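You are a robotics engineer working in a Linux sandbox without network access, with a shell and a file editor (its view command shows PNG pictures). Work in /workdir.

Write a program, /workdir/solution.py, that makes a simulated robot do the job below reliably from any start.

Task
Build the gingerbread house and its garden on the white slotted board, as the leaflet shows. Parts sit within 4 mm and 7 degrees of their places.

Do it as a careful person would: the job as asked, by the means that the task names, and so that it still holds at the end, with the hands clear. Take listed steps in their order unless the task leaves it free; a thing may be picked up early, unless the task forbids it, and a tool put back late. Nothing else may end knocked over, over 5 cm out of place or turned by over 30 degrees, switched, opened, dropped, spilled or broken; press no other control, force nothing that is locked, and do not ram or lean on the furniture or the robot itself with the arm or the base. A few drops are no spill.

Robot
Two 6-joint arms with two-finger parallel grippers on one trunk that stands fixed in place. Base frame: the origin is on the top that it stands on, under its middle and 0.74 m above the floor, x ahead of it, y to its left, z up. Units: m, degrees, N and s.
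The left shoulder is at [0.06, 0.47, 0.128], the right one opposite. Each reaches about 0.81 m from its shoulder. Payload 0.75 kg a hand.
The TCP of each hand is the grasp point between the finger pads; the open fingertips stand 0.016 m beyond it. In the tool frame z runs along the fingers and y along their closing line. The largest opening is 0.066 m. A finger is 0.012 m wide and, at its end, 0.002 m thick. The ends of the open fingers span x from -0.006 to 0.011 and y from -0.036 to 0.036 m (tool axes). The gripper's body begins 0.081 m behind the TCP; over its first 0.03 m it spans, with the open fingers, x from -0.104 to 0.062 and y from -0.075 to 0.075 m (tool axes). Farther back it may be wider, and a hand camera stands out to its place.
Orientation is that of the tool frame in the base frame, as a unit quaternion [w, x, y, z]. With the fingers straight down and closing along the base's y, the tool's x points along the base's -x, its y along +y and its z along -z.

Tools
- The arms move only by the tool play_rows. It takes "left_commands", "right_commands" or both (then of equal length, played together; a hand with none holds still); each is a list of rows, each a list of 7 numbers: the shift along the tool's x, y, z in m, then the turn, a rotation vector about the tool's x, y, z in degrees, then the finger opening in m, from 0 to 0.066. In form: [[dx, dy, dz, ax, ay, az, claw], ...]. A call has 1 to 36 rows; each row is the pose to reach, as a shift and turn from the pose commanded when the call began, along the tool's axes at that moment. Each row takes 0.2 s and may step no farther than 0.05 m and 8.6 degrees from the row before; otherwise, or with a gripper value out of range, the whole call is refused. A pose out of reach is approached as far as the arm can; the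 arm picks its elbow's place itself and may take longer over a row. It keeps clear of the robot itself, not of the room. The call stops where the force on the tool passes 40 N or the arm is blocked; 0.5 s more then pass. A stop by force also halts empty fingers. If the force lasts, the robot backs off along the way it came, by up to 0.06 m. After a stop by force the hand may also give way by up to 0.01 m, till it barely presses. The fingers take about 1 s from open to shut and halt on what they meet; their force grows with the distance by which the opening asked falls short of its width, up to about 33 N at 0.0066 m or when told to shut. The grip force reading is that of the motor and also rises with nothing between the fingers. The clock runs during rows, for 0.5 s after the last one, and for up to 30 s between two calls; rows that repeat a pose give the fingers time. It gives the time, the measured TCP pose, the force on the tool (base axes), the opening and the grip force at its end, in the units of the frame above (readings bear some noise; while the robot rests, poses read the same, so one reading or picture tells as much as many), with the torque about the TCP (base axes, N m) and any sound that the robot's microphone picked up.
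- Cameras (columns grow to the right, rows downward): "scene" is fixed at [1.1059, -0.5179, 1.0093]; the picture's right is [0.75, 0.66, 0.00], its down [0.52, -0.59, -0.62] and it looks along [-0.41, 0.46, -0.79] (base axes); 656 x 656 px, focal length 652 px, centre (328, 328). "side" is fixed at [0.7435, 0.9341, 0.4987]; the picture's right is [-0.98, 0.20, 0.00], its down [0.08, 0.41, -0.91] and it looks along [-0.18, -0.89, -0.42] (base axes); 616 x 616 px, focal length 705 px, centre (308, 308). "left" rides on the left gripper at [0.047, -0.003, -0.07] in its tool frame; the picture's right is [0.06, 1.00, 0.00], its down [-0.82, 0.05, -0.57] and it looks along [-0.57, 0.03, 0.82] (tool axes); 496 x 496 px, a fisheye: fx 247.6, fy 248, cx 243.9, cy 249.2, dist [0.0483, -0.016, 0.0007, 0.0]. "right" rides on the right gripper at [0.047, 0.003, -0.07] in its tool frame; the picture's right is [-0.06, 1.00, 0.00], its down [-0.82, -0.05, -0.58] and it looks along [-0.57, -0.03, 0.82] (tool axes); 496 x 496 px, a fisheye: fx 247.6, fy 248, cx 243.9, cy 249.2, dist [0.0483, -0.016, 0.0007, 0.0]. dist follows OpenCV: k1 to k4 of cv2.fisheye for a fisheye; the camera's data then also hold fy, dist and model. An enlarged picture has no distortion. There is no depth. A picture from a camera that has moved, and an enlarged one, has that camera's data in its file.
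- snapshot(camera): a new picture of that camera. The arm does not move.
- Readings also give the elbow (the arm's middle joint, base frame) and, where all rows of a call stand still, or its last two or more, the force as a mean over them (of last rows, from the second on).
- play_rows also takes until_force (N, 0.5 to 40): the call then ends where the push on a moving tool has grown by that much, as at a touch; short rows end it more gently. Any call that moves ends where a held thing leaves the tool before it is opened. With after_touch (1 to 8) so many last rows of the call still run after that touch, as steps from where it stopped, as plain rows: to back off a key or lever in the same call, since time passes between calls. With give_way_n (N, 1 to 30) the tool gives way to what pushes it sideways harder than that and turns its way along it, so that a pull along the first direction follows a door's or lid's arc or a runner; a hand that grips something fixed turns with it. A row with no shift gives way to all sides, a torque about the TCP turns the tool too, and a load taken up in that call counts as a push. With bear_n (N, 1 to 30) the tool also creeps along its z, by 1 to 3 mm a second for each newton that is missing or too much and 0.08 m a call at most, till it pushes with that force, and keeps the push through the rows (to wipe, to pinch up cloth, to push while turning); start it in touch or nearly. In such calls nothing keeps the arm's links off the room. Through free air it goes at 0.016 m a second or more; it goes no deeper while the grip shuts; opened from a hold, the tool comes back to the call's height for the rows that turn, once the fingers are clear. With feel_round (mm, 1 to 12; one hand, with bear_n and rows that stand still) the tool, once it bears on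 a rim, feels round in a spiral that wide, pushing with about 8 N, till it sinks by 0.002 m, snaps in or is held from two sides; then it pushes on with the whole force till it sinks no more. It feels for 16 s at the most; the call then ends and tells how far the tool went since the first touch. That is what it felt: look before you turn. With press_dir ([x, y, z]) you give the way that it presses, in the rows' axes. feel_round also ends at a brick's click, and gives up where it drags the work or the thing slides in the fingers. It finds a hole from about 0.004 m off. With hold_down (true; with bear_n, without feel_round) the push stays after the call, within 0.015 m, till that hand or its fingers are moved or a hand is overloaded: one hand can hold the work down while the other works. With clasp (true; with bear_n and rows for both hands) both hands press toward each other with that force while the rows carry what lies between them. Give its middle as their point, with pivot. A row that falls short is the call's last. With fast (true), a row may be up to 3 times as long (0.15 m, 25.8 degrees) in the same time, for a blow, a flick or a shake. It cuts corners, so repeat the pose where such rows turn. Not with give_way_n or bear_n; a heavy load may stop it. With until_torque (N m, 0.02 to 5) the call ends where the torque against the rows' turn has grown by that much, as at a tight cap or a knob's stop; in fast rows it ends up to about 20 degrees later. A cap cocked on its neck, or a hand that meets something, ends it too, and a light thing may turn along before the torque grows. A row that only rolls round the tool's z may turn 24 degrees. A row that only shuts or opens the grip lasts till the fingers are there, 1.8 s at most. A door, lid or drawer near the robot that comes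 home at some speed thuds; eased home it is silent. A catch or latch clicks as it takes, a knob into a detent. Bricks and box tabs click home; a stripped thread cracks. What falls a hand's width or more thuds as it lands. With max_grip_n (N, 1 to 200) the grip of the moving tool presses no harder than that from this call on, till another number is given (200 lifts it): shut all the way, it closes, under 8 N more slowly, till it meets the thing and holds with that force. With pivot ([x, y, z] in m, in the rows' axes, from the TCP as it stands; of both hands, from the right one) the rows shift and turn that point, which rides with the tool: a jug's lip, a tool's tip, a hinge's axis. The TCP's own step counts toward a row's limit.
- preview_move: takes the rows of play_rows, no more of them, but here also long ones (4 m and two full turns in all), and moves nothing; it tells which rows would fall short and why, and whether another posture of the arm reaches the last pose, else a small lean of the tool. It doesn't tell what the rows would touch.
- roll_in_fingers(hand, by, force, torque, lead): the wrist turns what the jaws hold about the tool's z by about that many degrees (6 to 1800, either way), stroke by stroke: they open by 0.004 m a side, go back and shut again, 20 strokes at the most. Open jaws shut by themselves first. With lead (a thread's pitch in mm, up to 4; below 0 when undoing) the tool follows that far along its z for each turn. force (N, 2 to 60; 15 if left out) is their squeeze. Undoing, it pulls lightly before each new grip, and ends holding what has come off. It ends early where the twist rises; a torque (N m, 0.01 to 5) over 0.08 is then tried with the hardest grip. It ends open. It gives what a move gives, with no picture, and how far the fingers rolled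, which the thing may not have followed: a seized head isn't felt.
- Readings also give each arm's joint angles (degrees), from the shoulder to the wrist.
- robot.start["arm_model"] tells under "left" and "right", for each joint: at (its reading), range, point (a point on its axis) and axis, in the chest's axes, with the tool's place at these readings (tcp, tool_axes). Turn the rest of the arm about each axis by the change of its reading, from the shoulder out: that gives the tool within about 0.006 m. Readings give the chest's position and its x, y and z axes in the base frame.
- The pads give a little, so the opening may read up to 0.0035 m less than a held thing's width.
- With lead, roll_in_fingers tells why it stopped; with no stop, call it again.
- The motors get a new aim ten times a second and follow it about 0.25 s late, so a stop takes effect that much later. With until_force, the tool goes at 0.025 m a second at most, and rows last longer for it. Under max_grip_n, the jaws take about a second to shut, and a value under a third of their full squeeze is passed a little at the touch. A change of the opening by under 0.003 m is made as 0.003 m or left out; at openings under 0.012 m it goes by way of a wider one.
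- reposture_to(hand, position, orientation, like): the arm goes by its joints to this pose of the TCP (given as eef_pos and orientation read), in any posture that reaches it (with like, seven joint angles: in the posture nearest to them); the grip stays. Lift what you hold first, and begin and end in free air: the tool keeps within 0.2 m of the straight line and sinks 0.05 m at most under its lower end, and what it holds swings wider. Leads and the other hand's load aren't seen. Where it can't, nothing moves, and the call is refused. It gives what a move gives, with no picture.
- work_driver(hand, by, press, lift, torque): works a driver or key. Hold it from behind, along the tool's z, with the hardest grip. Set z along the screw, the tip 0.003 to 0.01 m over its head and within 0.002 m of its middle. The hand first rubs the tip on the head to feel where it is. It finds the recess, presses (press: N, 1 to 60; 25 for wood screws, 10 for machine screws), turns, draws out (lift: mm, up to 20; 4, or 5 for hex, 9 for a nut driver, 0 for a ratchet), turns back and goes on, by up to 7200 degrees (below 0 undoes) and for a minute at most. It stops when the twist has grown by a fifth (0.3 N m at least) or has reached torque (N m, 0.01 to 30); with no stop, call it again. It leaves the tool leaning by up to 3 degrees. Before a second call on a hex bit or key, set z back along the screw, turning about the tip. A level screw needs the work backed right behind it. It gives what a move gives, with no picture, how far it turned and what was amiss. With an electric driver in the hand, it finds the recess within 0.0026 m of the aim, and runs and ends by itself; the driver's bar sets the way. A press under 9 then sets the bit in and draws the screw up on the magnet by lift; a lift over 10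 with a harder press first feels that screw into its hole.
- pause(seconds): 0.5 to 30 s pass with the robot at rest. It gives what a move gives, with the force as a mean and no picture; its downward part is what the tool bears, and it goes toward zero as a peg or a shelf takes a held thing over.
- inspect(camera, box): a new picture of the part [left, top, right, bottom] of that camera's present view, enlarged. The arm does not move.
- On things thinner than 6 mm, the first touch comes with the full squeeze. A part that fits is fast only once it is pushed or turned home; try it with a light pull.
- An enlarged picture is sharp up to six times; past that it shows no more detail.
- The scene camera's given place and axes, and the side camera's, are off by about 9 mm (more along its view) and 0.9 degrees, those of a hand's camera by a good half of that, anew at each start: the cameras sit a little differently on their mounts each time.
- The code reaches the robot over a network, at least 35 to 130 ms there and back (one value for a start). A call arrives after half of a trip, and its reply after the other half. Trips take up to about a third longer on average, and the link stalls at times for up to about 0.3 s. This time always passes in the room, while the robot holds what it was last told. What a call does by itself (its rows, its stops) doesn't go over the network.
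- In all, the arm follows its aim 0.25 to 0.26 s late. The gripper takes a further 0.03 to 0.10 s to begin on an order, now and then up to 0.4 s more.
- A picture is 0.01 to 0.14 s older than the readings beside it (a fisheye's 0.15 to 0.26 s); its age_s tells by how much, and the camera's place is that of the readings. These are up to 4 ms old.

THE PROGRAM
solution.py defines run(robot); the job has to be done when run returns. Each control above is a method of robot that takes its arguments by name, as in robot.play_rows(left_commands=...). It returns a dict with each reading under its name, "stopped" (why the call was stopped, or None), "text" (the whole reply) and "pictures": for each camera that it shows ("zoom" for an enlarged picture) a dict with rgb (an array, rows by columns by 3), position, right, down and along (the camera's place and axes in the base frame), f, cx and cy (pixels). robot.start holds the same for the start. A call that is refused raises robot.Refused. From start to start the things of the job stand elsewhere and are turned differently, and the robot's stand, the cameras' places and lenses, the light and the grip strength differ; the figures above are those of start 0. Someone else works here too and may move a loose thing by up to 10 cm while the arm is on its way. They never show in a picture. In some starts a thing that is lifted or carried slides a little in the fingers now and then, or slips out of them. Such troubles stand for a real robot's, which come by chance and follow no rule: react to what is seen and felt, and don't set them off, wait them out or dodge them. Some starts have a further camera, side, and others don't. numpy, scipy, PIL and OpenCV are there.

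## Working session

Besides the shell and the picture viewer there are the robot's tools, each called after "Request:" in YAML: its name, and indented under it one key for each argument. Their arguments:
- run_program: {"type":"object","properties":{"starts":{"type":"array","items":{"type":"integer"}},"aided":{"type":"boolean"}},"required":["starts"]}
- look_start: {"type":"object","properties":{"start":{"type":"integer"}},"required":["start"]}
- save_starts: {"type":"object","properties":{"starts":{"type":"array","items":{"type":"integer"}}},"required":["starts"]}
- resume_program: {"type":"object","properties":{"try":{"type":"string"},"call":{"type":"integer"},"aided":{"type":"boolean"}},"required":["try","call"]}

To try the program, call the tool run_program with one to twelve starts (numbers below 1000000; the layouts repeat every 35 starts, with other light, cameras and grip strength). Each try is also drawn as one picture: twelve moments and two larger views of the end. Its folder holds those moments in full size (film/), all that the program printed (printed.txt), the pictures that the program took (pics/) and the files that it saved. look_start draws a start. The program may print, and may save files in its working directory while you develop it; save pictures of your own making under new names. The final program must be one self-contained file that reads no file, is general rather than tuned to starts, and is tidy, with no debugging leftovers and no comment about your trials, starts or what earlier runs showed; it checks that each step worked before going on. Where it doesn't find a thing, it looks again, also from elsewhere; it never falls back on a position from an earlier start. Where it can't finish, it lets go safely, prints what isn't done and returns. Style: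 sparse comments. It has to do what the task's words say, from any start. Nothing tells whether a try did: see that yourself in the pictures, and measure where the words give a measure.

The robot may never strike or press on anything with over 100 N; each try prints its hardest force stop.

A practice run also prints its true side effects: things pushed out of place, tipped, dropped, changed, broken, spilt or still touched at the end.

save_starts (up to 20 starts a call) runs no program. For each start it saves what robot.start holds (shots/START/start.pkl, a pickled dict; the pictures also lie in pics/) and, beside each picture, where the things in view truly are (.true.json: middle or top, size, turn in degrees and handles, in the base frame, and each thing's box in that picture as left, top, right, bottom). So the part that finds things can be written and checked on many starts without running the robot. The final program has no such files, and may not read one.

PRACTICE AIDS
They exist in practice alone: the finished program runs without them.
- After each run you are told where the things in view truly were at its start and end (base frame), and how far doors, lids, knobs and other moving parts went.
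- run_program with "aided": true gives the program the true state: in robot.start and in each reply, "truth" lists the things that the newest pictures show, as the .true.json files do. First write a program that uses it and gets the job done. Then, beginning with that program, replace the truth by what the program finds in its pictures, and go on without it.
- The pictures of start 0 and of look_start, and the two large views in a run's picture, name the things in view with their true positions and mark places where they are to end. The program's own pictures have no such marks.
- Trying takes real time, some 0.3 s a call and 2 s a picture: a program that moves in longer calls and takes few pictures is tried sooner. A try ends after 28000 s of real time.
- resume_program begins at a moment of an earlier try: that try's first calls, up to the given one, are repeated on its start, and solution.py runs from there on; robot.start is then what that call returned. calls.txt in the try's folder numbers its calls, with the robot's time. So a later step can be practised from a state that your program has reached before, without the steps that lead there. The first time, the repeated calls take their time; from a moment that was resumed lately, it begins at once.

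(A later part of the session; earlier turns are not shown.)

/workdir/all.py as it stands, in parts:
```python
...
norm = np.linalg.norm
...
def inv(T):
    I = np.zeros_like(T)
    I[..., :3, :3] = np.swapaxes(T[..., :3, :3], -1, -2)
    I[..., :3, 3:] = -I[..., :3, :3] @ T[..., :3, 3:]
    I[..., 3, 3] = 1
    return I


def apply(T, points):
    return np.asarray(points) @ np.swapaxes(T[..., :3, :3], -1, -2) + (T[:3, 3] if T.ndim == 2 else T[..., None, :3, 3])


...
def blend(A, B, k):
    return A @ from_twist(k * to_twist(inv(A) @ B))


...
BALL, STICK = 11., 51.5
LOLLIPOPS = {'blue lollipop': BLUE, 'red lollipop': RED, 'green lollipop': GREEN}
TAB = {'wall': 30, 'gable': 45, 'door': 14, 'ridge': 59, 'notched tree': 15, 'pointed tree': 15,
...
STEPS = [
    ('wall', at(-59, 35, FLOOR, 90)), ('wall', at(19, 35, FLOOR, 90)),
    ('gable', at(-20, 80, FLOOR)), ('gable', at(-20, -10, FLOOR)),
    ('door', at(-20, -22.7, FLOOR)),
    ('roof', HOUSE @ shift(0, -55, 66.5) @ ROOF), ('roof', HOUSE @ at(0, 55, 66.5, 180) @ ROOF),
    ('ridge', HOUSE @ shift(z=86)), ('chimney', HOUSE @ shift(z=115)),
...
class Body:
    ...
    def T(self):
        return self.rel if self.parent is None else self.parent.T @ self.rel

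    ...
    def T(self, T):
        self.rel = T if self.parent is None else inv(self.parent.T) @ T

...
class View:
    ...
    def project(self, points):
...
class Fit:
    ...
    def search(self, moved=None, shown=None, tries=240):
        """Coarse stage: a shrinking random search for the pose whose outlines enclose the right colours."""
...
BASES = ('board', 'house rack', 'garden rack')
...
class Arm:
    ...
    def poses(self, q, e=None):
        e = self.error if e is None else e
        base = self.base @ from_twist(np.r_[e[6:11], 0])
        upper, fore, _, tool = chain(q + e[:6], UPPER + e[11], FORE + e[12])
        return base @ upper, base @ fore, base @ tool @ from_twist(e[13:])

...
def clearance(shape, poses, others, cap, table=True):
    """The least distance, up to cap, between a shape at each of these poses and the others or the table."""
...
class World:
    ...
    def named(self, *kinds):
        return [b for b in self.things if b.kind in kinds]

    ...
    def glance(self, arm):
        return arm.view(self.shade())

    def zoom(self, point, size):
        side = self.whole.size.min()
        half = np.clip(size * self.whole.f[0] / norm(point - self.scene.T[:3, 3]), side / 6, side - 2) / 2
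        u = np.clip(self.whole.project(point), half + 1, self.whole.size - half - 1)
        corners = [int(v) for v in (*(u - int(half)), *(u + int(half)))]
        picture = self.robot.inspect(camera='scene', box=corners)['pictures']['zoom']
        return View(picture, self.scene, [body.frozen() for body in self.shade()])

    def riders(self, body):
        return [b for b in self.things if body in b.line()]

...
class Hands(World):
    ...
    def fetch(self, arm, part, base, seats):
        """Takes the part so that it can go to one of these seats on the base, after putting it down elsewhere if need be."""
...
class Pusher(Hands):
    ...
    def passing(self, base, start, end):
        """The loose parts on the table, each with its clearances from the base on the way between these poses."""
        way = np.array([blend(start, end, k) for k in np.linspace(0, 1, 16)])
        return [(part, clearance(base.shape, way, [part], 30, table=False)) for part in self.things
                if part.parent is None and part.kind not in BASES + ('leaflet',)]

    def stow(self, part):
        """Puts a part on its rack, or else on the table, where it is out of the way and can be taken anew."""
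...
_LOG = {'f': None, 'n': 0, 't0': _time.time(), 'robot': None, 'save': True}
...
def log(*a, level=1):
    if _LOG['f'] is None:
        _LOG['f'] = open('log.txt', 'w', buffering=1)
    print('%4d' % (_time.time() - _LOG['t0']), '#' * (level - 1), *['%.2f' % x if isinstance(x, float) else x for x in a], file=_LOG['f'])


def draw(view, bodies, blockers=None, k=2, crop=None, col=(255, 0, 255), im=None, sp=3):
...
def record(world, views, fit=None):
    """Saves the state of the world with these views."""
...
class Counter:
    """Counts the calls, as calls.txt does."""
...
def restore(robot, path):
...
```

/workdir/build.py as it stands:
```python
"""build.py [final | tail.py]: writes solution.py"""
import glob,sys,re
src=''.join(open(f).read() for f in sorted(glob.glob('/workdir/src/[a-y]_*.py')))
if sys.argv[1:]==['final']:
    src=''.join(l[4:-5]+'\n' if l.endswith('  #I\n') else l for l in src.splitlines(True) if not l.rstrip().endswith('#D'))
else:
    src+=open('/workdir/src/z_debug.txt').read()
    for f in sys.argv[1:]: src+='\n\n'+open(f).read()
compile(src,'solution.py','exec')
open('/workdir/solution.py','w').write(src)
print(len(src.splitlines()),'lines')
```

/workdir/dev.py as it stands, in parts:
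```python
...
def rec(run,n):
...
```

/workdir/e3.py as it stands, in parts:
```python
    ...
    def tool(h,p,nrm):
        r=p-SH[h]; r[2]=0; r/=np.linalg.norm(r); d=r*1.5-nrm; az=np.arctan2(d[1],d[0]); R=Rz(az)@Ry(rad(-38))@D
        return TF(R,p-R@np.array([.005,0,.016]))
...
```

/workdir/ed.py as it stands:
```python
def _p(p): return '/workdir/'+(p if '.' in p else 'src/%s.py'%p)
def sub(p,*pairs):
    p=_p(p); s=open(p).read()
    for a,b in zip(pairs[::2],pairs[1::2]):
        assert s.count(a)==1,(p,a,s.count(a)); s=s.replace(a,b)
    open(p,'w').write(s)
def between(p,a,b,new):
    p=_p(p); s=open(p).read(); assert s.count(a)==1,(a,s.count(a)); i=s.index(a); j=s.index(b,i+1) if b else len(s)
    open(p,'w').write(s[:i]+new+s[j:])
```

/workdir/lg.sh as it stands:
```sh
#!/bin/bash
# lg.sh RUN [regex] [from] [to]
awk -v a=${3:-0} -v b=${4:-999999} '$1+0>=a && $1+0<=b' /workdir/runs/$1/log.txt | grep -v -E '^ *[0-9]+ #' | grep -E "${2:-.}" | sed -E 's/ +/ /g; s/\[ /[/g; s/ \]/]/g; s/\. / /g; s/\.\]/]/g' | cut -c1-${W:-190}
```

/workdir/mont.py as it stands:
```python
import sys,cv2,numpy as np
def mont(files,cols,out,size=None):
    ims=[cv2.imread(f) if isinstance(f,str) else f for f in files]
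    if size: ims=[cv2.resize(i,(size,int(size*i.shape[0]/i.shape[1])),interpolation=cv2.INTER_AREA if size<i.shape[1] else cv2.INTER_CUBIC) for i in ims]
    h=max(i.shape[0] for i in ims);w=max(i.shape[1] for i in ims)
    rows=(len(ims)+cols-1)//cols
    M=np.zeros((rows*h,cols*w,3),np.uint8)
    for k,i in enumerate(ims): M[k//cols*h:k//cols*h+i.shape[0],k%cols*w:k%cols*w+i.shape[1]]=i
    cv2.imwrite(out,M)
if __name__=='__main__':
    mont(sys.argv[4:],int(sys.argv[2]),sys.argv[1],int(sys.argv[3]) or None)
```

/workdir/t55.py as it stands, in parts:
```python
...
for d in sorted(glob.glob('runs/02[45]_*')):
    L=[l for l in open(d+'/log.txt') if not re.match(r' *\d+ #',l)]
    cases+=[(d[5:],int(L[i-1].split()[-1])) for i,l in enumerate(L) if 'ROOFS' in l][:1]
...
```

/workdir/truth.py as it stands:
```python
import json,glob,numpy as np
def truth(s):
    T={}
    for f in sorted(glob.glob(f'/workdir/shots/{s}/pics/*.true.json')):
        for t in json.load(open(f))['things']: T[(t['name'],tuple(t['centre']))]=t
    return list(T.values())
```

```bash
cd /workdir && cat > t56.py <<'EOF'
from dev import *
run='030_start223'
import re
L=[l for l in open('runs/'+run+'/log.txt') if ' rec ' in l]
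ims=[]
for l in L:
    n=int(l.split()[-1])
    if n not in (8,9,10,13,61,62,63,64,65,66,67,68,69,70,71,72,73,74,87,88,89): continue
    V,B,A,d=rec(run,n)
    b=[x for x in B if x.kind=='blue lollipop']
    if not b: b=[last]
    b=last=b[0]
    c=apply(b.T,b.shape.ball[0])
    for i,v in enumerate(V):
        u=v.project(c)
        if (u>20).all() and (u<v.size-20).all():
            k=6; r=int(60*v.f[0]/norm(v.camera.T[:3,3]-c))
            im=draw(v,[b],[b],k=k,sp=8)
            x0,y0=np.maximum(u-r,0).astype(int); im=im[y0*k:(y0+2*r)*k,x0*k:(x0+2*r)*k]
            im=cv2.resize(im,(320,320)); cv2.putText(im,'%d:%d'%(n,i),(5,25),0,.8,(0,255,255),2); ims.append(im)
            print(n,i,c.round(1),b.T[:3,3].round(1))
mont(ims[:18],6,'v/a.png',320)
EOF
python3 t56.py
```

```text
8 0 [655.  250.1  11. ] [667.6 299.4   3.2]
8 1 [655.  250.1  11. ] [667.6 299.4   3.2]
8 2 [655.  250.1  11. ] [667.6 299.4   3.2]
10 1 [655.  250.1  11. ] [667.6 299.4   3.2]
64 0 [655.  250.1  11. ] [667.6 299.4   3.2]
65 0 [655.  250.1  11. ] [667.6 299.4   3.2]
66 0 [655.  250.1  11. ] [667.6 299.4   3.2]
67 0 [655.  250.1  11. ] [667.6 299.4   3.2]
67 1 [655.  250.1  11. ] [667.6 299.4   3.2]
68 0 [655.  250.1  11. ] [667.6 299.4   3.2]
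69 0 [655.  250.1  11. ] [667.6 299.4   3.2]
69 1 [655.  250.1  11. ] [667.6 299.4   3.2]
70 0 [655.  250.1  11. ] [667.6 299.4   3.2]
71 0 [655.  250.1  11. ] [667.6 299.4   3.2]
72 0 [655.  250.1  11. ] [667.6 299.4   3.2]
73 0 [655.  250.1  11. ] [667.6 299.4   3.2]
73 1 [655.  250.1  11. ] [667.6 299.4   3.2]
73 2 [655.  250.1  11. ] [667.6 299.4   3.2]
73 3 [655.  250.1  11. ] [667.6 299.4   3.2]
74 0 [655.  250.1  11. ] [667.6 299.4   3.2]
74 1 [655.  250.1  11. ] [667.6 299.4   3.2]
87 0 [656.3 251.5  10.8] [676.5 296.8  -3.1]
88 0 [656.3 251.5  10.8] [676.5 296.8  -3.1]
89 0 [656.3 251.5  10.8] [676.5 296.8  -3.1]
89 1 [656.3 251.5  10.8] [676.5 296.8  -3.1]
```

View /workdir/v/a.png

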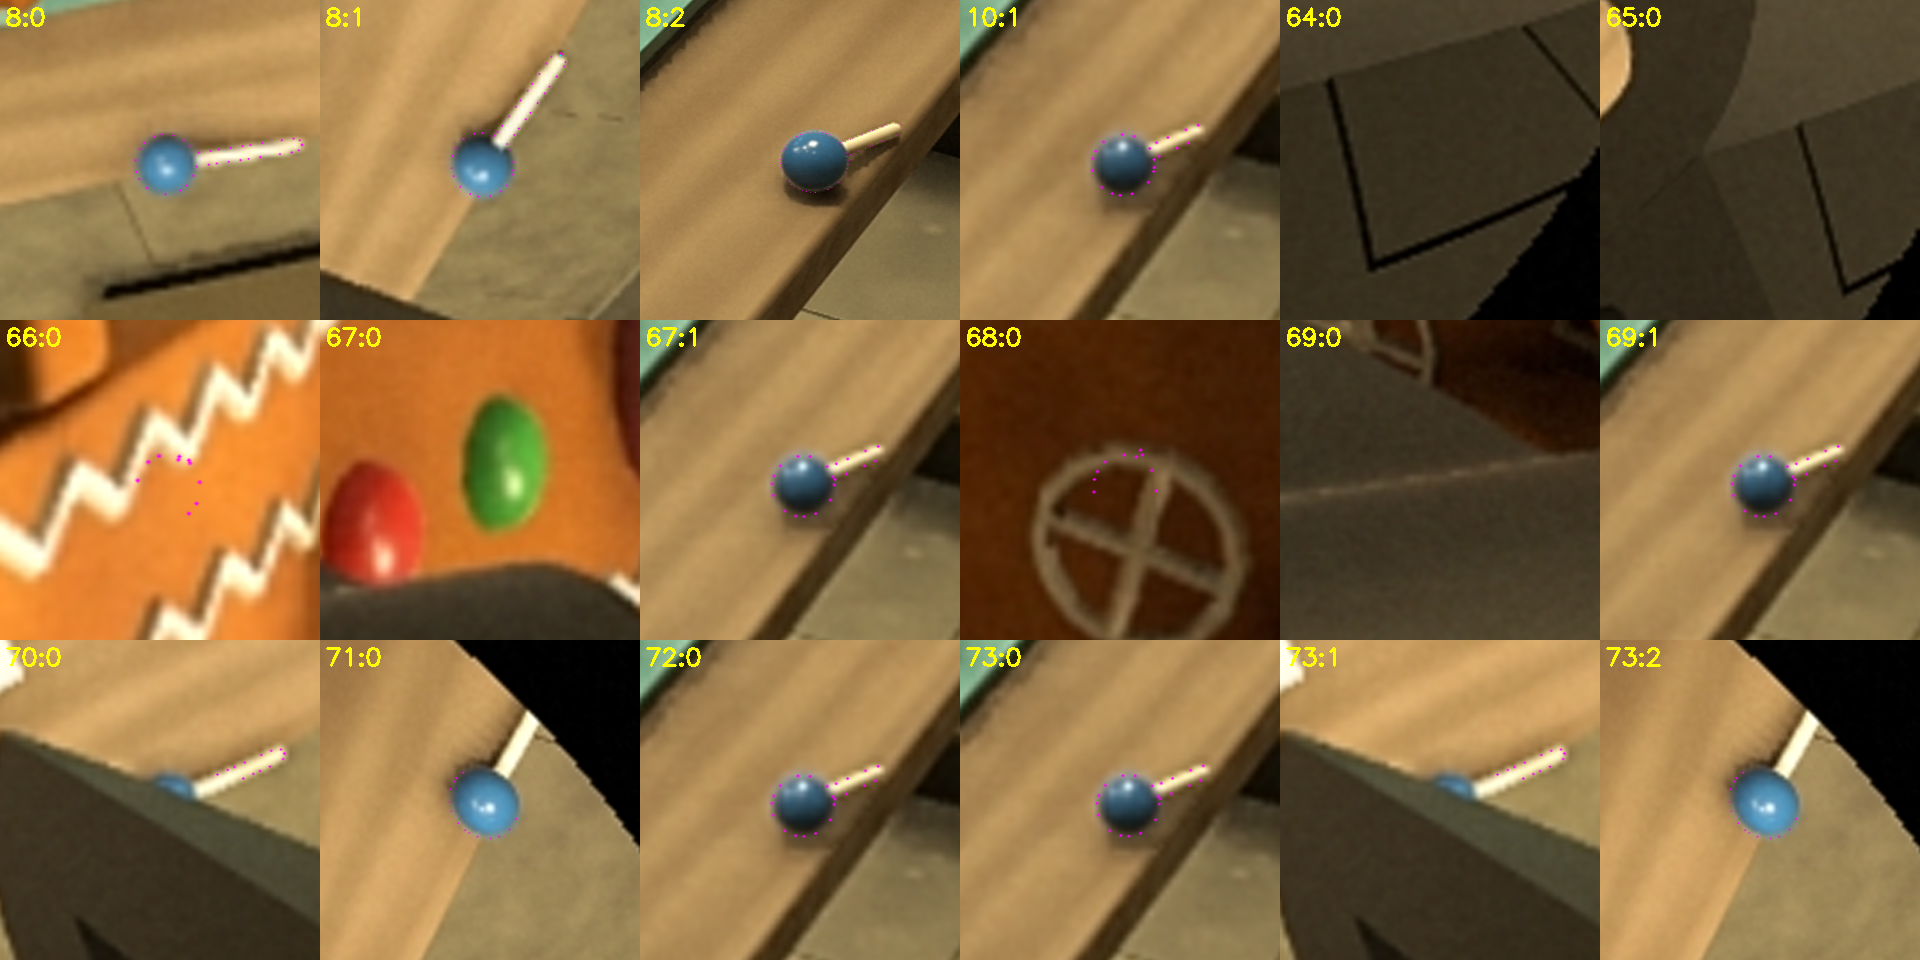

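```bash
cd /workdir && cat > t57.py <<'EOF'
import glob,re
rows=[]
for d in sorted(glob.glob('runs/02[2-7]_*')+glob.glob('runs/030_*')):
    L=[l.rstrip() for l in open(d+'/log.txt') if not re.match(r' *\d+ #',l)]
    for i,l in enumerate(L):
        if 'gripped' in l:
            j=i-1
            while j>0 and not re.search('FETCH|ASIDE',L[j]): j-=1
            if 'lollipop' not in L[j]: continue
            obs=[x for x in L[j:i] if 'observe' in x][-1]
            nxt=[x for x in L[i:i+4] if 'observe' in x or 'TROUBLE' in x][0]
            w=float(l.split()[2])
            rows.append((w,d[5:],re.sub(r'\s+',' ',L[j])[:85],re.sub(r'\s+',' ',obs)[10:100],re.sub(r'\s+',' ',l)[12:],re.sub(r'\s+',' ',nxt)[:110]))
print(len(rows))
for r in sorted(rows)[:12]: print(*r,sep=' || ')
import numpy as np
print(np.percentile([r[0] for r in rows],[2,5,10,25,50,75,95]))
print([ (r[0],r[1]) for r in rows if 'TROUBLE' in r[5]])
EOF
python3 t57.py | cut -c1-400
```

```text
273
0.0 || 030_start223 || 1633 FETCH blue lollipop 13.33 14.65 [ 1.5 0.87 50.5 ] tilt 60.00 || ve h share 0.96 129 | blue lollipop 0.92/50 [ 7.4 8.3 -0.6 8.3 -8.2 -0.6] rec 87 ||  0.00 15.90 [-1.6 -2. -0. 0.3 -0.3 0.3] || 1647 TROUBLE step Missing(<<run_path>.Body object at 0x7fea8eae0f50>) blue lollipop call 459 at ['step', 'fetc
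17.8 || 030_start233 || 1686 ASIDE blue lollipop 11.39 garden rack [439.48 414.95 35.85] tilt 70.00 [ 1.82 -0 || ve h share 0.92 521 | blue lollipop 0.96/78 [ 0.4 1.5 0.2 0.4 0.6 -0.3] rec 90 ||  17.80 32.80 [-1.1 -0.2 -0.2 0.3 0.1 -0. ] || 1713 observe hs share 0.88 2486 | tool 0.00/0 [ 1.4 -1.4 -0.6 -0.1 0.1 -0.2] | blue lollipop 0.88/140 [-0.1 -0
17.8 || 030_start233 || 2255 ASIDE green lollipop 14.06 table [300. 520. 7.33] tilt 120.00 [-1.67 0.45 50.5 ] || ve h share 0.84 424 | green lollipop 0.88/73 [ 4.2 1.6 -0. 0.2 -4. -0.1] rec 126 ||  17.80 33.50 [-0.9 -0.8 2.1 0.1 -0. 0. ] || 2285 observe hs share 0.86 1503 | green lollipop 0.92/78 [-1.3 -1.5 -0.4 -1.7 0.9 0.3] rec 127
17.9 || 025_start211 ||  166 ASIDE red lollipop 31.58 table [250. 280. 7.33] tilt 70.00 [-1.63 -0.94 52.18] || ve h share 0.91 433 | tool 0.00/0 [-2.3 1.9 1.1 0.3 -0.3 0.4] | red lollipop 0.92/76 [ 2.5 ||  17.90 32.70 [-0.7 1.4 1.4 -0.4 -0. 0.1] ||  195 observe hs share 0.86 379 | red lollipop 0.80/97 [ 0.1 -1.9 0.1 -3.1 2.4 0.3] rec 10
17.9 || 027_start308 ||  166 ASIDE blue lollipop 32.97 table [310. 400. 7.33] tilt 110.00 [-1.88 0. 50.82] || ve h share 0.79 724 | blue lollipop 0.84/74 [ 4.8 -0.7 0.1 -0.8 -4.9 0.4] rec 9 ||  17.90 33.00 [-0.3 -1.1 1.4 0.4 0.1 -0. ] ||  197 observe hs share 0.86 727 | tool 0.00/0 [-1.6 -0.2 -1.3 -0.2 0. 0.1] | blue lollipop 0.83/77 [ 1.8 -2.8 0
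18.0 || 025_start214 || 1237 FETCH red lollipop 7.84 9.06 [ 1.88 0. 50.82] tilt 70.00 || ve h share 0.85 226 | red lollipop 0.82/74 [ 1.1 -0.7 0.3 -0.6 -0.8 0.1] rec 87 ||  18.00 33.20 [-0.8 1. 1.4 -0.4 0.1 -0. ] || 1279 observe hs share 0.86 1799 | red lollipop 0.90/136 [ 0.1 -1.5 0.3 -1.5 0.4 1. ] rec 88
18.0 || 025_start244 ||  270 ASIDE green lollipop 33.61 table [290. 410. 7.33] tilt 80.00 [ 1.97 -0. 51.15] || ve h share 0.89 436 | green lollipop 0.87/64 [ 1. 0.1 -0.1 -0.2 -0.6 0.3] rec 18 ||  18.00 32.90 [ 0.3 -0.4 0.8 0. -0. -0.2] ||  307 observe hs share 0.89 796 | green lollipop 0.83/56 [-0.5 0.2 -1.1 -0. 0.2 0.8] rec 19
18.0 || 027_start218 || 1072 ASIDE blue lollipop 8.36 garden rack [452.92 516.41 35.85] tilt 80.00 [ 1.97 -0. || ve h share 0.93 376 | blue lollipop 0.90/79 [ 0.8 0.4 1.6 -0.3 -0.6 -0.1] rec 87 ||  18.00 32.50 [ 0. -0.4 -0. 0.1 0.1 -0.4] || 1100 observe hs share 0.87 1515 | tool 0.00/0 [-0.6 -1.8 1.7 0.2 0.2 -0.1] | blue lollipop 0.88/152 [-0.9 0.7 
18.2 || 022_start198 ||  848 ASIDE red lollipop 31.60 table [260. 300. 7.33] tilt 70.00 [-1.88 0. 52.18] || ve h share 0.76 65 | red lollipop 0.75/60 [ 2.1 -0.1 0.6 0.1 -2.3 0. ] rec 52 ||  18.20 32.70 [ 0.7 0.1 0.5 -0. -0.1 -0.2] ||  881 observe hs share 0.92 288 | red lollipop 0.91/46 [ 4.2 -2.8 -0.5 -2.7 -4.3 -0.7] rec 53
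18.2 || 022_start198 || 1201 ASIDE blue lollipop 10.47 garden rack [455.79 524.21 35.85] tilt 60.00 [ 1.67 0. || ve h share 0.89 323 | blue lollipop 0.88/56 [ 1. 0.3 -0.1 0.1 -0.9 0.1] rec 73 ||  18.20 32.70 [ 0.3 -2.5 1.3 0.4 -0.3 -0.3] || 1249 observe hs share 0.90 1634 | blue lollipop 0.89/98 [-0.8 -0.4 0.8 -0.1 -0.1 0.1] rec 74
18.2 || 022_start198 || 1400 ASIDE green lollipop 13.46 table [310. 520. 7.33] tilt 120.00 [-1.67 0.45 50.5 ] || ve h share 0.94 226 | green lollipop 0.85/70 [ 4.2 0.1 0.1 -0.5 -4.1 0.2] rec 82 ||  18.20 33.00 [ 1.7 -0.2 0.7 -0.2 0.3 -0.1] || 1450 observe hs share 0.90 814 | green lollipop 0.85/76 [-0.5 -1.1 0.2 -1.2 0.4 -0.5] rec 83
18.2 || 022_start202 || 1400 ASIDE blue lollipop 8.69 garden rack [443.53 549.36 35.85] tilt 80.00 [ 1.97 -0. || ve h share 0.91 502 | blue lollipop 0.96/88 [ 0. 0.2 0.1 -0.2 0.5 0.2] rec 88 ||  18.20 24.40 [ 0.3 -0.3 0.1 0.2 -0.1 0.1] || 1433 observe hs share 0.86 1629 | blue lollipop 0.94/147 [ 0.4 -0.6 0. -0.3 -0.3 0.9] rec 89
[18.  18.2 18.3 18.8 19.1 19.3 19.6]
[(0.0, '030_start223')]
```

```bash
cd /workdir && sed -n '/^class Fit/,$p' src/b_vision.py; grep -n "lollipop" runs/030_start223/log.txt | grep "observe h " | cut -c1-150; for r in runs/*_start{13,153,188,118}; do grep -H -E "(FETCH|ASIDE) blue" $r/log.txt | cut -c1-140; done
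```

```text
class Fit:
    """Moves the free bodies so that the edges of the shown ones match the pictures.

    free maps each body to the covariance of its pose about its pivot.
    """

    def __init__(self, views, shown, free, blockers, spacing=4.):
        self.views, self.shown, self.blockers, self.spacing = views, shown, blockers, spacing
        self.free = list(free)
        self.start, self.turned = [body.rel for body in free], [np.eye(4) for _ in free]
        self.root = np.zeros((6 * len(free),) * 2)
        for i, cov in enumerate(free.values()):
            values, axes = np.linalg.eigh(cov)
            self.root[6 * i:6 * i + 6, 6 * i:6 * i + 6] = axes * np.sqrt(np.maximum(values, 0))
        self.root = self.root[:, norm(self.root, axis=0) > 1e-5]
        self.x = np.zeros(self.root.shape[1])
        self.cov = np.eye(len(self.x))
        self.tally = {}
        self.sample()

    def sample(self):
        self.sets = [(view, body, rows) for view in self.views for body in self.shown
                     for rows in [view.edges(body, self.blockers, self.spacing)] if len(rows)]

    def set(self, x, chosen=slice(None)):
        self.x = self.x.copy()
        self.x[chosen] = x
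        for body, rel, v, turned in zip(self.free, self.start, (self.root @ self.x).reshape(-1, 6), self.turned):
            body.rel = rel @ about(body.pivot, from_twist(v)) @ turned

    def linear(self):
        """Pixels, outward normals, pixel Jacobians and pixels per mm of all samples."""
        out = []
        for view, body, rows in self.sets:
            T = body.T
            p = apply(T, rows[:, :3])
            u = view.project(p[:, None] + np.r_[np.zeros((1, 3)), np.eye(3) * .05])
            u, dp = u[:, 0], (u[:, 1:] - u[:, :1]).transpose(0, 2, 1) * 20
            t = unit(np.einsum('nij,nj->ni', dp, rows[:, 3:6] @ T[:3, :3].T))
            n = t[:, ::-1] * [1, -1]
            n *= np.where(np.einsum('ni,nij,nj->n', n, dp, rows[:, 6:9] @ T[:3, :3].T) < 0, -1, 1)[:, None]
            J = np.zeros((len(p), 2, len(self.root)))
            for i, node in enumerate(self.free):
                sign = (node in body.line()) - (node in view.camera.line())
                if sign:
                    N = node.T
                    d = dp @ N[:3, :3] * sign
                    J[..., 6 * i:6 * i + 3] = d
                    J[..., 6 * i + 3:6 * i + 6] = np.cross((apply(inv(N), p) - node.pivot)[:, None], d)
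            out.append((u, n, J @ self.root, norm(dp, axis=(1, 2)) / 1.41))
        return [np.concatenate(part) for part in zip(*out)]

    def groups(self, shown):
        """Indices of the outline samples of each view and colour."""
        found, first = {}, 0
        for view, body, rows in self.sets:
            for colour in np.unique(rows[:, 9]).astype(int) if body in shown else ():
                index = first + np.flatnonzero((rows[:, 9] == colour) & (rows[:, 10] > 0))
                found[view, colour] = np.r_[found.get((view, colour), index[:0]), index]
            first += len(rows)
        return {key: index for key, index in found.items() if len(index)}

    def search(self, moved=None, shown=None, tries=240):
        """Coarse stage: a shrinking random search for the pose whose outlines enclose the right colours."""
        rng = np.random.default_rng(len(self.x))
        chosen = np.flatnonzero(np.abs(self.root[np.repeat([b in (moved or self.free) for b in self.free], 6)]).sum(0))
        block = np.ix_(chosen, chosen)
        mean, cov, one = self.x[chosen], self.cov[block], np.eye(len(chosen))
        for stage in range(15):
            if stage % 4 == 0:
                if stage:
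                    self.set(mean, chosen)
                    self.sample()
                base, groups = mean, self.groups(shown or self.shown)
                if not groups:
                    return self
                u, n, J, _ = self.linear()
                stride = 1 + sum(map(len, groups.values())) // 260
                groups, J = {key: index[::stride] for key, index in groups.items()}, J[..., chosen]
                Jn = np.einsum('ni,nid->nd', n, J)[np.concatenate(list(groups.values()))]
            width = np.sqrt(np.mean(np.sum(Jn @ cov * Jn, 1)))
            if width < (.7 if stage else 1.5):
                break
            blur = int(2 ** np.clip(np.round(np.log2(width * .3)), 0, 3))
            x = mean + rng.standard_normal((tries, len(mean))) @ np.linalg.cholesky(cov + 1e-9 * one).T
            x[0] = mean
            score = -.4 * np.sum(x * x, 1)
            for (view, colour), index in groups.items():
                w = u[index] + np.einsum('nid,kd->kni', J[index], x - base, optimize=True)
                image, d = view.colour(colour, blur), n[index] * blur * 1.6
                score += (lookup(image, w - d) - lookup(image, w + d)).sum(1) * stride
            best = x[np.argsort(-score)[:tries // 10]]
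            weights = np.linspace(1, .1, len(best))
            step = best - mean
            mean = np.average(best, 0, weights)
            cov = .25 * cov + .6 * np.cov(best.T, aweights=weights).reshape(cov.shape) + .1 * step.T @ step / len(best)
        if stage:
            self.set(mean, chosen)
            self.cov[block] = np.linalg.inv(np.linalg.inv(9 * cov + 1e-9 * one) + one)
            self.sample()
        return self

    def aim(self, part, doubt):
        """Turns a lollipop about its ball until its stick lies on a bar, which may be lighter or darker than its ground."""
        a, b = np.meshgrid(*[np.arange(-.5, .5, .018)] * 2)
        turns = about((0, 0, STICK), turn(0, a.ravel()) @ turn(1, b.ravel()))
        poses, ball = part.T @ turns, apply(part.T, (0, 0, STICK))
        axis = apply(poses, np.outer(np.linspace(2.5, STICK - BALL, 14), UP))
        score = -2 * (a * a + b * b).ravel() / doubt ** 2
        for view in self.views:
            eye = view.camera.T[:3, 3]
            sight = unit(axis - eye)
            side = unit(np.cross(sight, poses[:, None, :3, 2]))
            onward = np.cross(sight[:, :1], side[:, :1])

            def step(points, way):
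                u = view.project(points[:, :, None] + way[:, :, None] * [[1.5], [3.6]])
                change = norm(np.diff(lookup(view.tone, u), axis=2)[:, :, 0], axis=-1)
                return change / (change + 12)

            seen = view.inside(view.project(axis)) & (norm(np.cross(sight, ball - eye), axis=-1) > BALL + 1)
            seen[seen] = ~view.hidden(axis[seen], [body for body in self.blockers if body is not part])
            bar = np.minimum(step(axis, side), step(axis, -side)) - .3
            bar[:, :1] += 3 * (step(axis[:, :1], onward) - .4)
            score += np.sum(bar * seen, 1)
        log('   aim', score.max(), np.degrees([a.ravel()[score.argmax()], b.ravel()[score.argmax()]]), level=2)  #D
        i = self.free.index(part)
        self.turned[i] = self.turned[i] @ turns[score.argmax()]
        self.set(self.x)
        self.sample()

    def refine(self, rounds=5):
        """Fine stage: pairs each sample with a nearby colour step and solves for the poses."""
        reach = np.arange(-7, 8.)
        for k in range(rounds):
            if not self.sets:
                return self
            if k == 2:
                self.sample()
                if not self.sets:
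                    return self
            u, n, J, scale = self.linear()
            J = np.einsum('ni,nid->nd', n, J)
            w = u[:, None] + reach[:, None] * n[:, None]
            side = (n[:, ::-1] * [1, -1])[:, None]
            profile, first = np.zeros(w.shape[:2] + (3,), np.float32), 0
            for view, _, rows in self.sets:
                i = slice(first, first + len(rows))
                profile[i] = sum(lookup(view.tone, w[i] + s * side[i]) for s in (-1, 0, 1)) / 3
                first += len(rows)
            slope = norm(profile[:, 2:] - profile[:, :-2], axis=2)
            a, b, c = slope[:, :-2], slope[:, 1:-1], slope[:, 2:]
            offset = reach[2:-2] + np.clip(.5 * (a - c) / np.minimum(a - 2 * b + c, -1e-6), -.5, .5)
            strength = np.where((b > a) & (b >= c) & (b > 7), b / (b + 25), 0)
            outline = np.zeros(len(u), bool)
            for (view, colour), index in self.groups(self.shown).items():
                like = lookup(view.colour(colour), w[index])
                strength[index] *= np.clip(.45 + like[:, :-4] - .7 * like[:, 4:], .12, 1.2)
                outline[index] = True
            noise = np.hypot(.45, .15 * scale) * np.where(outline, 1, 1.6)
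            width = np.hypot(noise * 1.6, np.sqrt(np.sum(J @ self.cov * J, 1)) + 2 * .4 ** k)
            merit = strength / (1 + (offset / width[:, None]) ** 2) ** 1.5
            pick = merit.argmax(1)
            r, sure = offset[np.arange(len(u)), pick], strength[np.arange(len(u)), pick]
            # Blur swells or shrinks each outline a little, so that its size tells little about its distance.
            owner = np.repeat(np.arange(len(self.sets)), [len(rows) for _, _, rows in self.sets])
            J = np.c_[J, SWELL * np.eye(len(self.sets))[owner] * outline[:, None]]
            x = start = np.r_[self.x, np.zeros(len(self.sets))]
            for j in range(4):
                miss = (r - J @ (x - start)) / np.hypot(noise * 1.5, width * .5 ** j)
                weight = np.minimum(sure * 2, 1) / (1 + miss ** 2) ** 2 / noise ** 2 * self.spacing / 12
                information = J.T * weight @ J + np.eye(len(x))
                x = np.linalg.solve(information, J.T * weight @ (r + J @ start))
            hit = (sure > .1) & (np.abs(r - J @ (x - start)) < 2 * noise)
            self.cov = np.linalg.inv(information)[:len(self.x), :len(self.x)]
            self.set(x[:len(self.x)])
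        self.tally, first = {}, 0
        for view, body, rows in self.sets:
            i = slice(first, first + len(rows))
            self.tally[view, body] = np.sum(np.c_[outline, hit & outline, hit * np.minimum(sure * 3, 1) - .3][i], 0)
            first += len(rows)
        self.residual = u, n, r, hit  #D
        return self

    def count(self, bodies, views=None):
        """The outline samples in view, those of them that were found, and the support by all edges."""
        return sum((self.tally.get((view, body), 0) for view in views or self.views for body in bodies), np.zeros(3))

    def seen(self, *bodies, views=None):
        return self.count(bodies, views)[0]

    def share(self, *bodies, views=None):
        """The part of these bodies' visible outlines that was found in the pictures."""
        return self.count(bodies, views)[1] / (self.seen(*bodies, views=views) + 3)

    def agreement(self, *bodies):
        """Like share, but the picture that agrees least counts as much as all together."""
        shares = [self.share(*bodies, views=[v]) for v in self.views if self.seen(*bodies, views=[v]) > 25]
        return (self.share(*bodies) + min(shares + [self.share(*bodies)])) / 2

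    def covariance(self, body):
        root = self.root[6 * self.free.index(body):][:6]
        return root @ self.cov @ root.T

    def undo(self):
        for body, rel in zip(self.free, self.start):
            body.rel = rel
572:1089    observe h share 0.89 269 | red lollipop 0.78/60 [ 1.8  0.8 -0.2  0.7 -2.  -0.1] rec 60
603:1140    observe h share 0.98 156 | green lollipop 0.96/76 [ 0.8  0.6  0.2  0.5 -0.   0. ] rec 63
835:1643    observe h share 0.96 129 | blue lollipop 0.92/50 [ 7.4  8.3 -0.6  8.3 -8.2 -0.6] rec 87
runs/017_start13/log.txt:1409  FETCH blue lollipop 8.59 [ 1.33  0.77 49.71] tilt 50.00
runs/017_start13/log.txt:1474  FETCH blue lollipop 2.87 [-1.24 -0.33 49.47] tilt 40.00
runs/017_start13/log.txt:1531  FETCH blue lollipop 3.23 [-1.29  0.   49.47] tilt 40.00
runs/017_start13/log.txt:1575  FETCH blue lollipop 3.42 [-1.29  0.   49.47] tilt 40.00
runs/021_start188/log.txt:1461  FETCH blue lollipop 12.13 12.08 [ 1.5   0.87 50.5 ] tilt 60.00grep: runs/*_start153/log.txt: No such file or directory
grep: runs/*_start118/log.txt: No such file or directory
```

```bash
cd /workdir && cat > p.py <<'EOF'
from ed import *
between('h_push',"    def passing(self","    def stow(self",'''    def passing(self, base, start, end):
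        """The loose parts on the table, each with its clearances from the base and its load on the way between these poses."""
        way = np.array([blend(start, end, k) for k in np.linspace(0, 1, 16)]) @ inv(base.T)
        return [(part, np.min([clearance(b.shape, way @ b.T, [part], 30, table=False) for b in self.riders(base)], 0))
                for part in self.things if part.parent is None and part.kind not in BASES + ('leaflet',)]

''')
EOF
python3 p.py; cat simall.sh; sed -n 1,60p sim.py; grep CHECKPOINT runs/030_start223/log.txt | sed -n 14,17p; sed -n 448,460p runs/030_start223/calls.txt
```

```text
#!/bin/bash
# simall.sh cp... : dry runs, two at a time
printf '%s\n' "$@" | xargs -P2 -I{} sh -c 'python3 sim.py {} > v/sim_$(echo {} | tr "/" "_").txt 2>&1'
for a in "$@"; do grep -h -E "${G:-=====|rows|Error|Interrupted:|Awkward:|Failed:|TOUCH|ASIDE|FETCH.*(lolli|chim)|bench}" v/sim_$(echo $a | tr "/" "_").txt | sed -E 's/ +/ /g; s/ lollipop//; s/\. / /g; s/\[ /[/g' | cut -c1-110; done
# kinematic dry run: sim.py START | checkpoint.pkl
from dev import *
class Fake:
    class Refused(Exception): pass
    def __init__(s,n): s.start=start(n)
def perfect(job):
    rows=[0]
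    class F:
        sound=True; views=[0,0]
        def share(s,*a,**k): return 1.
        def seen(s,*a,**k): return 99
    job.observe=lambda *a:F(); job.glance=job.overview=job.zoom=lambda *a:None; job.robot.n=0; job.lost=[]
    def lose(p):
        if p.parent is None:
            T=p.T; d=T[:3,2]*[1,1,0]
            if p.kind in LOLLIPOPS: p.T=shift(*apply(T,(0,0,STICK))[:2],BALL)@turn(2,np.arctan2(d[1],d[0]))@turn(1,rad(80.3))@shift(z=-STICK)
            else: p.T=shift(*T[:2,3])@turn(2,yaw_of(T))
    job.lose=lose; job.hunt=lambda *a:None; job.tell_sides=job.audit=lambda *a:None; job.scrutinise=lambda a,p,S:job.sits(p,S); job.inspect=lambda a,*k:job.withdraw(a); job.persist=lambda f,*a:f(*a)
    for arm in job.arms.values():
        def follow(path,opening=None,touching=False,force=None,arm=arm):
            if not touching:
                c=room(arm,np.array(path),job.others(arm.held),arm.width if opening is None else np.ravel(opening)[0],5,arm.held)[3:]
                if len(c) and c.min()<0: print('      TOUCH %.1f'%c.min(),c.argmin(),len(c),traceback.extract_stack()[-3].name)
            rows[0]+=len(path); arm.locate(np.array(path[-1])); arm.aim=arm.q
            if opening is not None: arm.opening=np.ravel(opening)[-1]; arm.width=arm.width if arm.held else arm.opening
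        def grip(o,arm=arm,**k): arm.width=o if o else sys._getframe(1).f_locals.get('width',0); arm.opening=o
        arm.follow=follow; arm.grip=grip; arm.in_step=True
    return rows
import dev
_log=dev.log
def _flog(*a,level=1):
    if level==1 and str(a[0])[:2]!='  ' and a[0]!='RESULT' or a[0]=='  detour': _log(*a)
dev.log=_flog
for a in sys.argv[1:]:
    print('=====',a)
    if a.isdigit():
        job=Job(Fake(int(a))); B=job.things=true_world(int(a)); B.append(Body('leaflet',at(min(300,B[0].T[0,3]-160),0)))
        h,g=[job.named(k)[0] for k in RACK_SEATS]
        B+=[Body('roof',h.T@at(90,-70,14,70),h),Body('roof',h.T@at(110,80,14,10),h),Body('chimney',h.T@at(20,-40,14,30),h),Body('blue lollipop',g.T@at(-26,0,5),g),
            Body('red lollipop',g.T@at(0,170,2.7,100)@turn(1,rad(81))),Body('green lollipop',g.T@at(-130,0,2.7,10)@turn(1,rad(-81)))]
        job.home={b:b.T for b in job.named(*BASES)}
    else: job=restore(Counter(Fake(0)),a)
    rows=perfect(job); job.sits=lambda p,S: astray(p,job.named('board')[0].T@S)[0]<9
    if os.environ.get('FAST'):
        def step(arm,steps):
            i=job.open_steps(steps)[0]; k,S=STEPS[i]; b=job.named('board')[0]
            if i in (0,9): print('   AT', round(float(miss(b.T,job.benches[arm]))), tw(b.T)[[0,1,5]]-tw(job.benches[arm])[[0,1,5]])
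            p=([p for p in job.named(k) if p not in job.built.values()]+[Body(k,S)])[0]; p.parent,p.rel=b,S; job.built[i]=p
        job.step=step
    if os.environ.get('NOISE'):
        rng=np.random.default_rng(int(os.environ['NOISE'])+int(a) if a.isdigit() else 0); push=job.push
        def noisy(base,arm,frame,tool,stroke,standoff):
            n=(base.T@frame)[:2,0]; k=norm(stroke)/180; push(base,arm,frame,tool,stroke,standoff)
            lat=stroke-n*(stroke@n)
            base.T=shift(*(-.2*lat-.05*stroke+k*rng.normal(0,7)*np.array([-n[1],n[0]])))@base.T@turn(2,rad(rng.normal(0,5)*k))
        job.push=noisy
    try: job.work()
    except Exception: print(traceback.format_exc()[-700:])
    print('rows',rows,[round(float(apart(b.T,job.home[b])[0])) for b in job.home],[round(float(miss(b.T,job.home[b]))) for b in job.home])
1488  CHECKPOINT step10 call 414 cpu 110 robot t 789.60
1566  CHECKPOINT step11 call 433 cpu 113 robot t 829.70
1629  CHECKPOINT step12 call 452 cpu 117 robot t 870.50
1647  CHECKPOINT trouble459 call 459 cpu 121 robot t 892.60
448 867.5 s play_rows
449 868.5 s play_rows
450 870.5 s play_rows
451 870.6 s snapshot
452 870.7 s inspect
453 883.1 s play_rows
454 884.8 s play_rows
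455 884.9 s snapshot
456 888.0 s play_rows
457 889.2 s play_rows
458 890.8 s play_rows
459 892.6 s play_rows
460 898.3 s play_rows
```

```bash
cd /workdir && cat > x8.py <<'EOF'
RESUME = '/workdir/runs/030_start223/cp_step12.pkl'
_LOG.update(limit=1, row=1, budget=6000)


def run(robot):
    try:
        robot = Counter(robot)
        job = restore(robot, RESUME)
        arm = job.arms['left']
        part = job.named('blue lollipop')[0]
        c = apply(part.T, part.shape.ball[0])
        def shot(tag):
            log('SHOT', tag, arm.width, apply(inv(arm.tool.T), apply(part.T, part.shape.ball[0])), 'rec', record(job, [job.glance(arm), job.zoom(c, 150)]))
        move, grip = arm.move, arm.grip
        def mv(*poses, **k):
            for T in poses:
                move(T, **k); shot('move')
        def gr(o, **k):
            if o == 0:
                grip(26); shot('26')
            grip(o, **k); shot('grip')
        arm.move, arm.grip = mv, gr
        job.setbacks = 0
        job.fetch(arm, part, job.named('board')[0], STEPS[13][1][None])
    except Exception:
        log(traceback.format_exc()); print(traceback.format_exc()[-200:])
EOF
python3 build.py x8.py; FAST=1 G='ASIDE|FETCH|TOUCH|Error|Interr|rows' ./simall.sh runs/030_start231/cp_survey.pkl
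```

```text
2637 lines
 9 ASIDE red 31.25 table [260 220 7.33] tilt 80.00 [-1.97 0 51.85]
 10 ASIDE green 35.39 table [260 320 7.33] tilt 70.00 [-1.63 0.94 52.18]
 11 ASIDE chimney 31.05 table [260 -520 12.6] tilt 110.00 [0 0 21.]
 13 ASIDE blue 31.23 table [230 160 7.33] tilt 80.00 [1.97 -0 51.15]
rows [1261] [0, 8, 4] [0, 10, 5]
```

Request:
resume_program:
  try: "030_start223"
  call: 452

```text
start 223: the program ran to its end; ended at 893 s after 20 calls; force stops 0; side effects: gh pop blue is still touched; picture: runs/031_start223/film.png
truly, at the start (base frame, m): slotted house board middle [0.454, -0.016, 0.01], turned -176.0 degrees; gingerbread wall middle [0.406, -0.41, 0.041], turned 85.0 degrees; gingerbread wall middle [0.362, -0.23, 0.041], turned 85.0 degrees; gingerbread gable middle [0.419, -0.268, 0.056], turned 85.0 degrees; gingerbread gable middle [0.35, -0.372, 0.056], turned 85.0 degrees; chocolate door biscuit middle [0.462, -0.439, 0.034], turned 85.0 degrees; gingerbread roof middle [0.588, -0.421, 0.025], turned -5.0 degrees; gingerbread roof middle [0.552, -0.26, 0.026], turned 85.0 degrees; gingerbread ridge middle [0.477, -0.263, 0.026], turned 85.0 degrees; gingerbread chimney middle [0.466, -0.399, 0.031], turned -15.0 degrees; notched tree biscuit middle [0.386, 0.249, 0.047], turned 89.0 degrees; pointed tree biscuit middle [0.387, 0.359, 0.047], turned 89.0 degrees; gingerbread man middle [0.494, 0.302, 0.038], turned 89.0 degrees; snowman biscuit middle [0.495, 0.382, 0.037], turned 89.0 degrees; gingerbread fence middle [0.547, 0.22, 0.027], turned 89.0 degrees; gingerbread fence middle [0.546, 0.302, 0.027], turned 89.0 degrees
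truly, at the end (base frame, m): slotted house board middle [0.435, 0.13, 0.01], turned 179.0 degrees; gingerbread wall middle [0.493, 0.093, 0.042], turned 89.0 degrees; gingerbread wall middle [0.415, 0.095, 0.042], turned 89.0 degrees; gingerbread gable middle [0.453, 0.049, 0.057], turned 179.0 degrees; gingerbread gable middle [0.455, 0.14, 0.057], turned 179.0 degrees; chocolate door biscuit middle [0.455, 0.152, 0.035], turned -2.0 degrees; gingerbread roof middle [0.417, 0.094, 0.102], turned 89.0 degrees; gingerbread roof middle [0.492, 0.093, 0.102], turned 89.0 degrees; gingerbread ridge middle [0.454, 0.094, 0.113], turned 88.0 degrees; gingerbread chimney middle [0.454, 0.095, 0.138], turned 88.0 degrees; notched tree biscuit middle [0.339, 0.078, 0.048], turned 179.0 degrees; pointed tree biscuit middle [0.338, 0.077, 0.062], turned 89.0 degrees; gingerbread man middle [0.384, 0.163, 0.039], turned 179.0 degrees; snowman biscuit middle [0.329, 0.155, 0.038], turned -1.0 degrees; gingerbread fence middle [0.548, 0.305, 0.027], turned 90.0 degrees; gingerbread fence middle [0.546, 0.387, 0.027], turned 90.0 degrees
```

```bash
cd /workdir; W=200 ./lg.sh 031_start223 '.'; cat > t58.py <<'EOF'
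from dev import *
run='031_start223'; ims=[]
ns=[int(l.split()[-1]) for l in open('runs/'+run+'/log.txt') if 'SHOT' in l][:6]
for k in (0,1):
  for n in ns:
    V,B,A,d=rec(run,n); v=V[k]; b=[x for x in B if x.kind=='blue lollipop']
    im=draw(v,b+(A if k else []),B+A,sp=7)
    if k==0: im=im[200:800,200:800]
    im=cv2.resize(im,(330,330)); cv2.putText(im,str(n),(5,25),0,.8,(0,255,255),2); ims.append(im)
mont(ims,len(ns),'v/a.png',330)
EOF
python3 t58.py
```

```text
 676 FETCH blue lollipop 13.33 14.65 [1.5 0.87 50.5] tilt 60.00
 684 SHOT move 34.30 [5.54 0.68 41.74] rec 1
 685 observe h share 0.90 131 | blue lollipop 0.77/54 [3.7 -0.1 -1.2 -0.8 -4.4 0.2] rec 2
 688 SHOT move 34.30 [5.16 -0.6 24.03] rec 3
 690 SHOT move 34.30 [4.52 -1 10.91] rec 4
 693 SHOT 26 26.50 [4.87 0.26 10.93] rec 5
 695 SHOT grip 19.50 [5.87 0.65 10.89] rec 6
 695 gripped 19.50 21.80 [-2.2 -0.7 -0.9 0 0.1 0.1]
 698 SHOT move 19.20 [5.87 -0 10.89] rec 7
```

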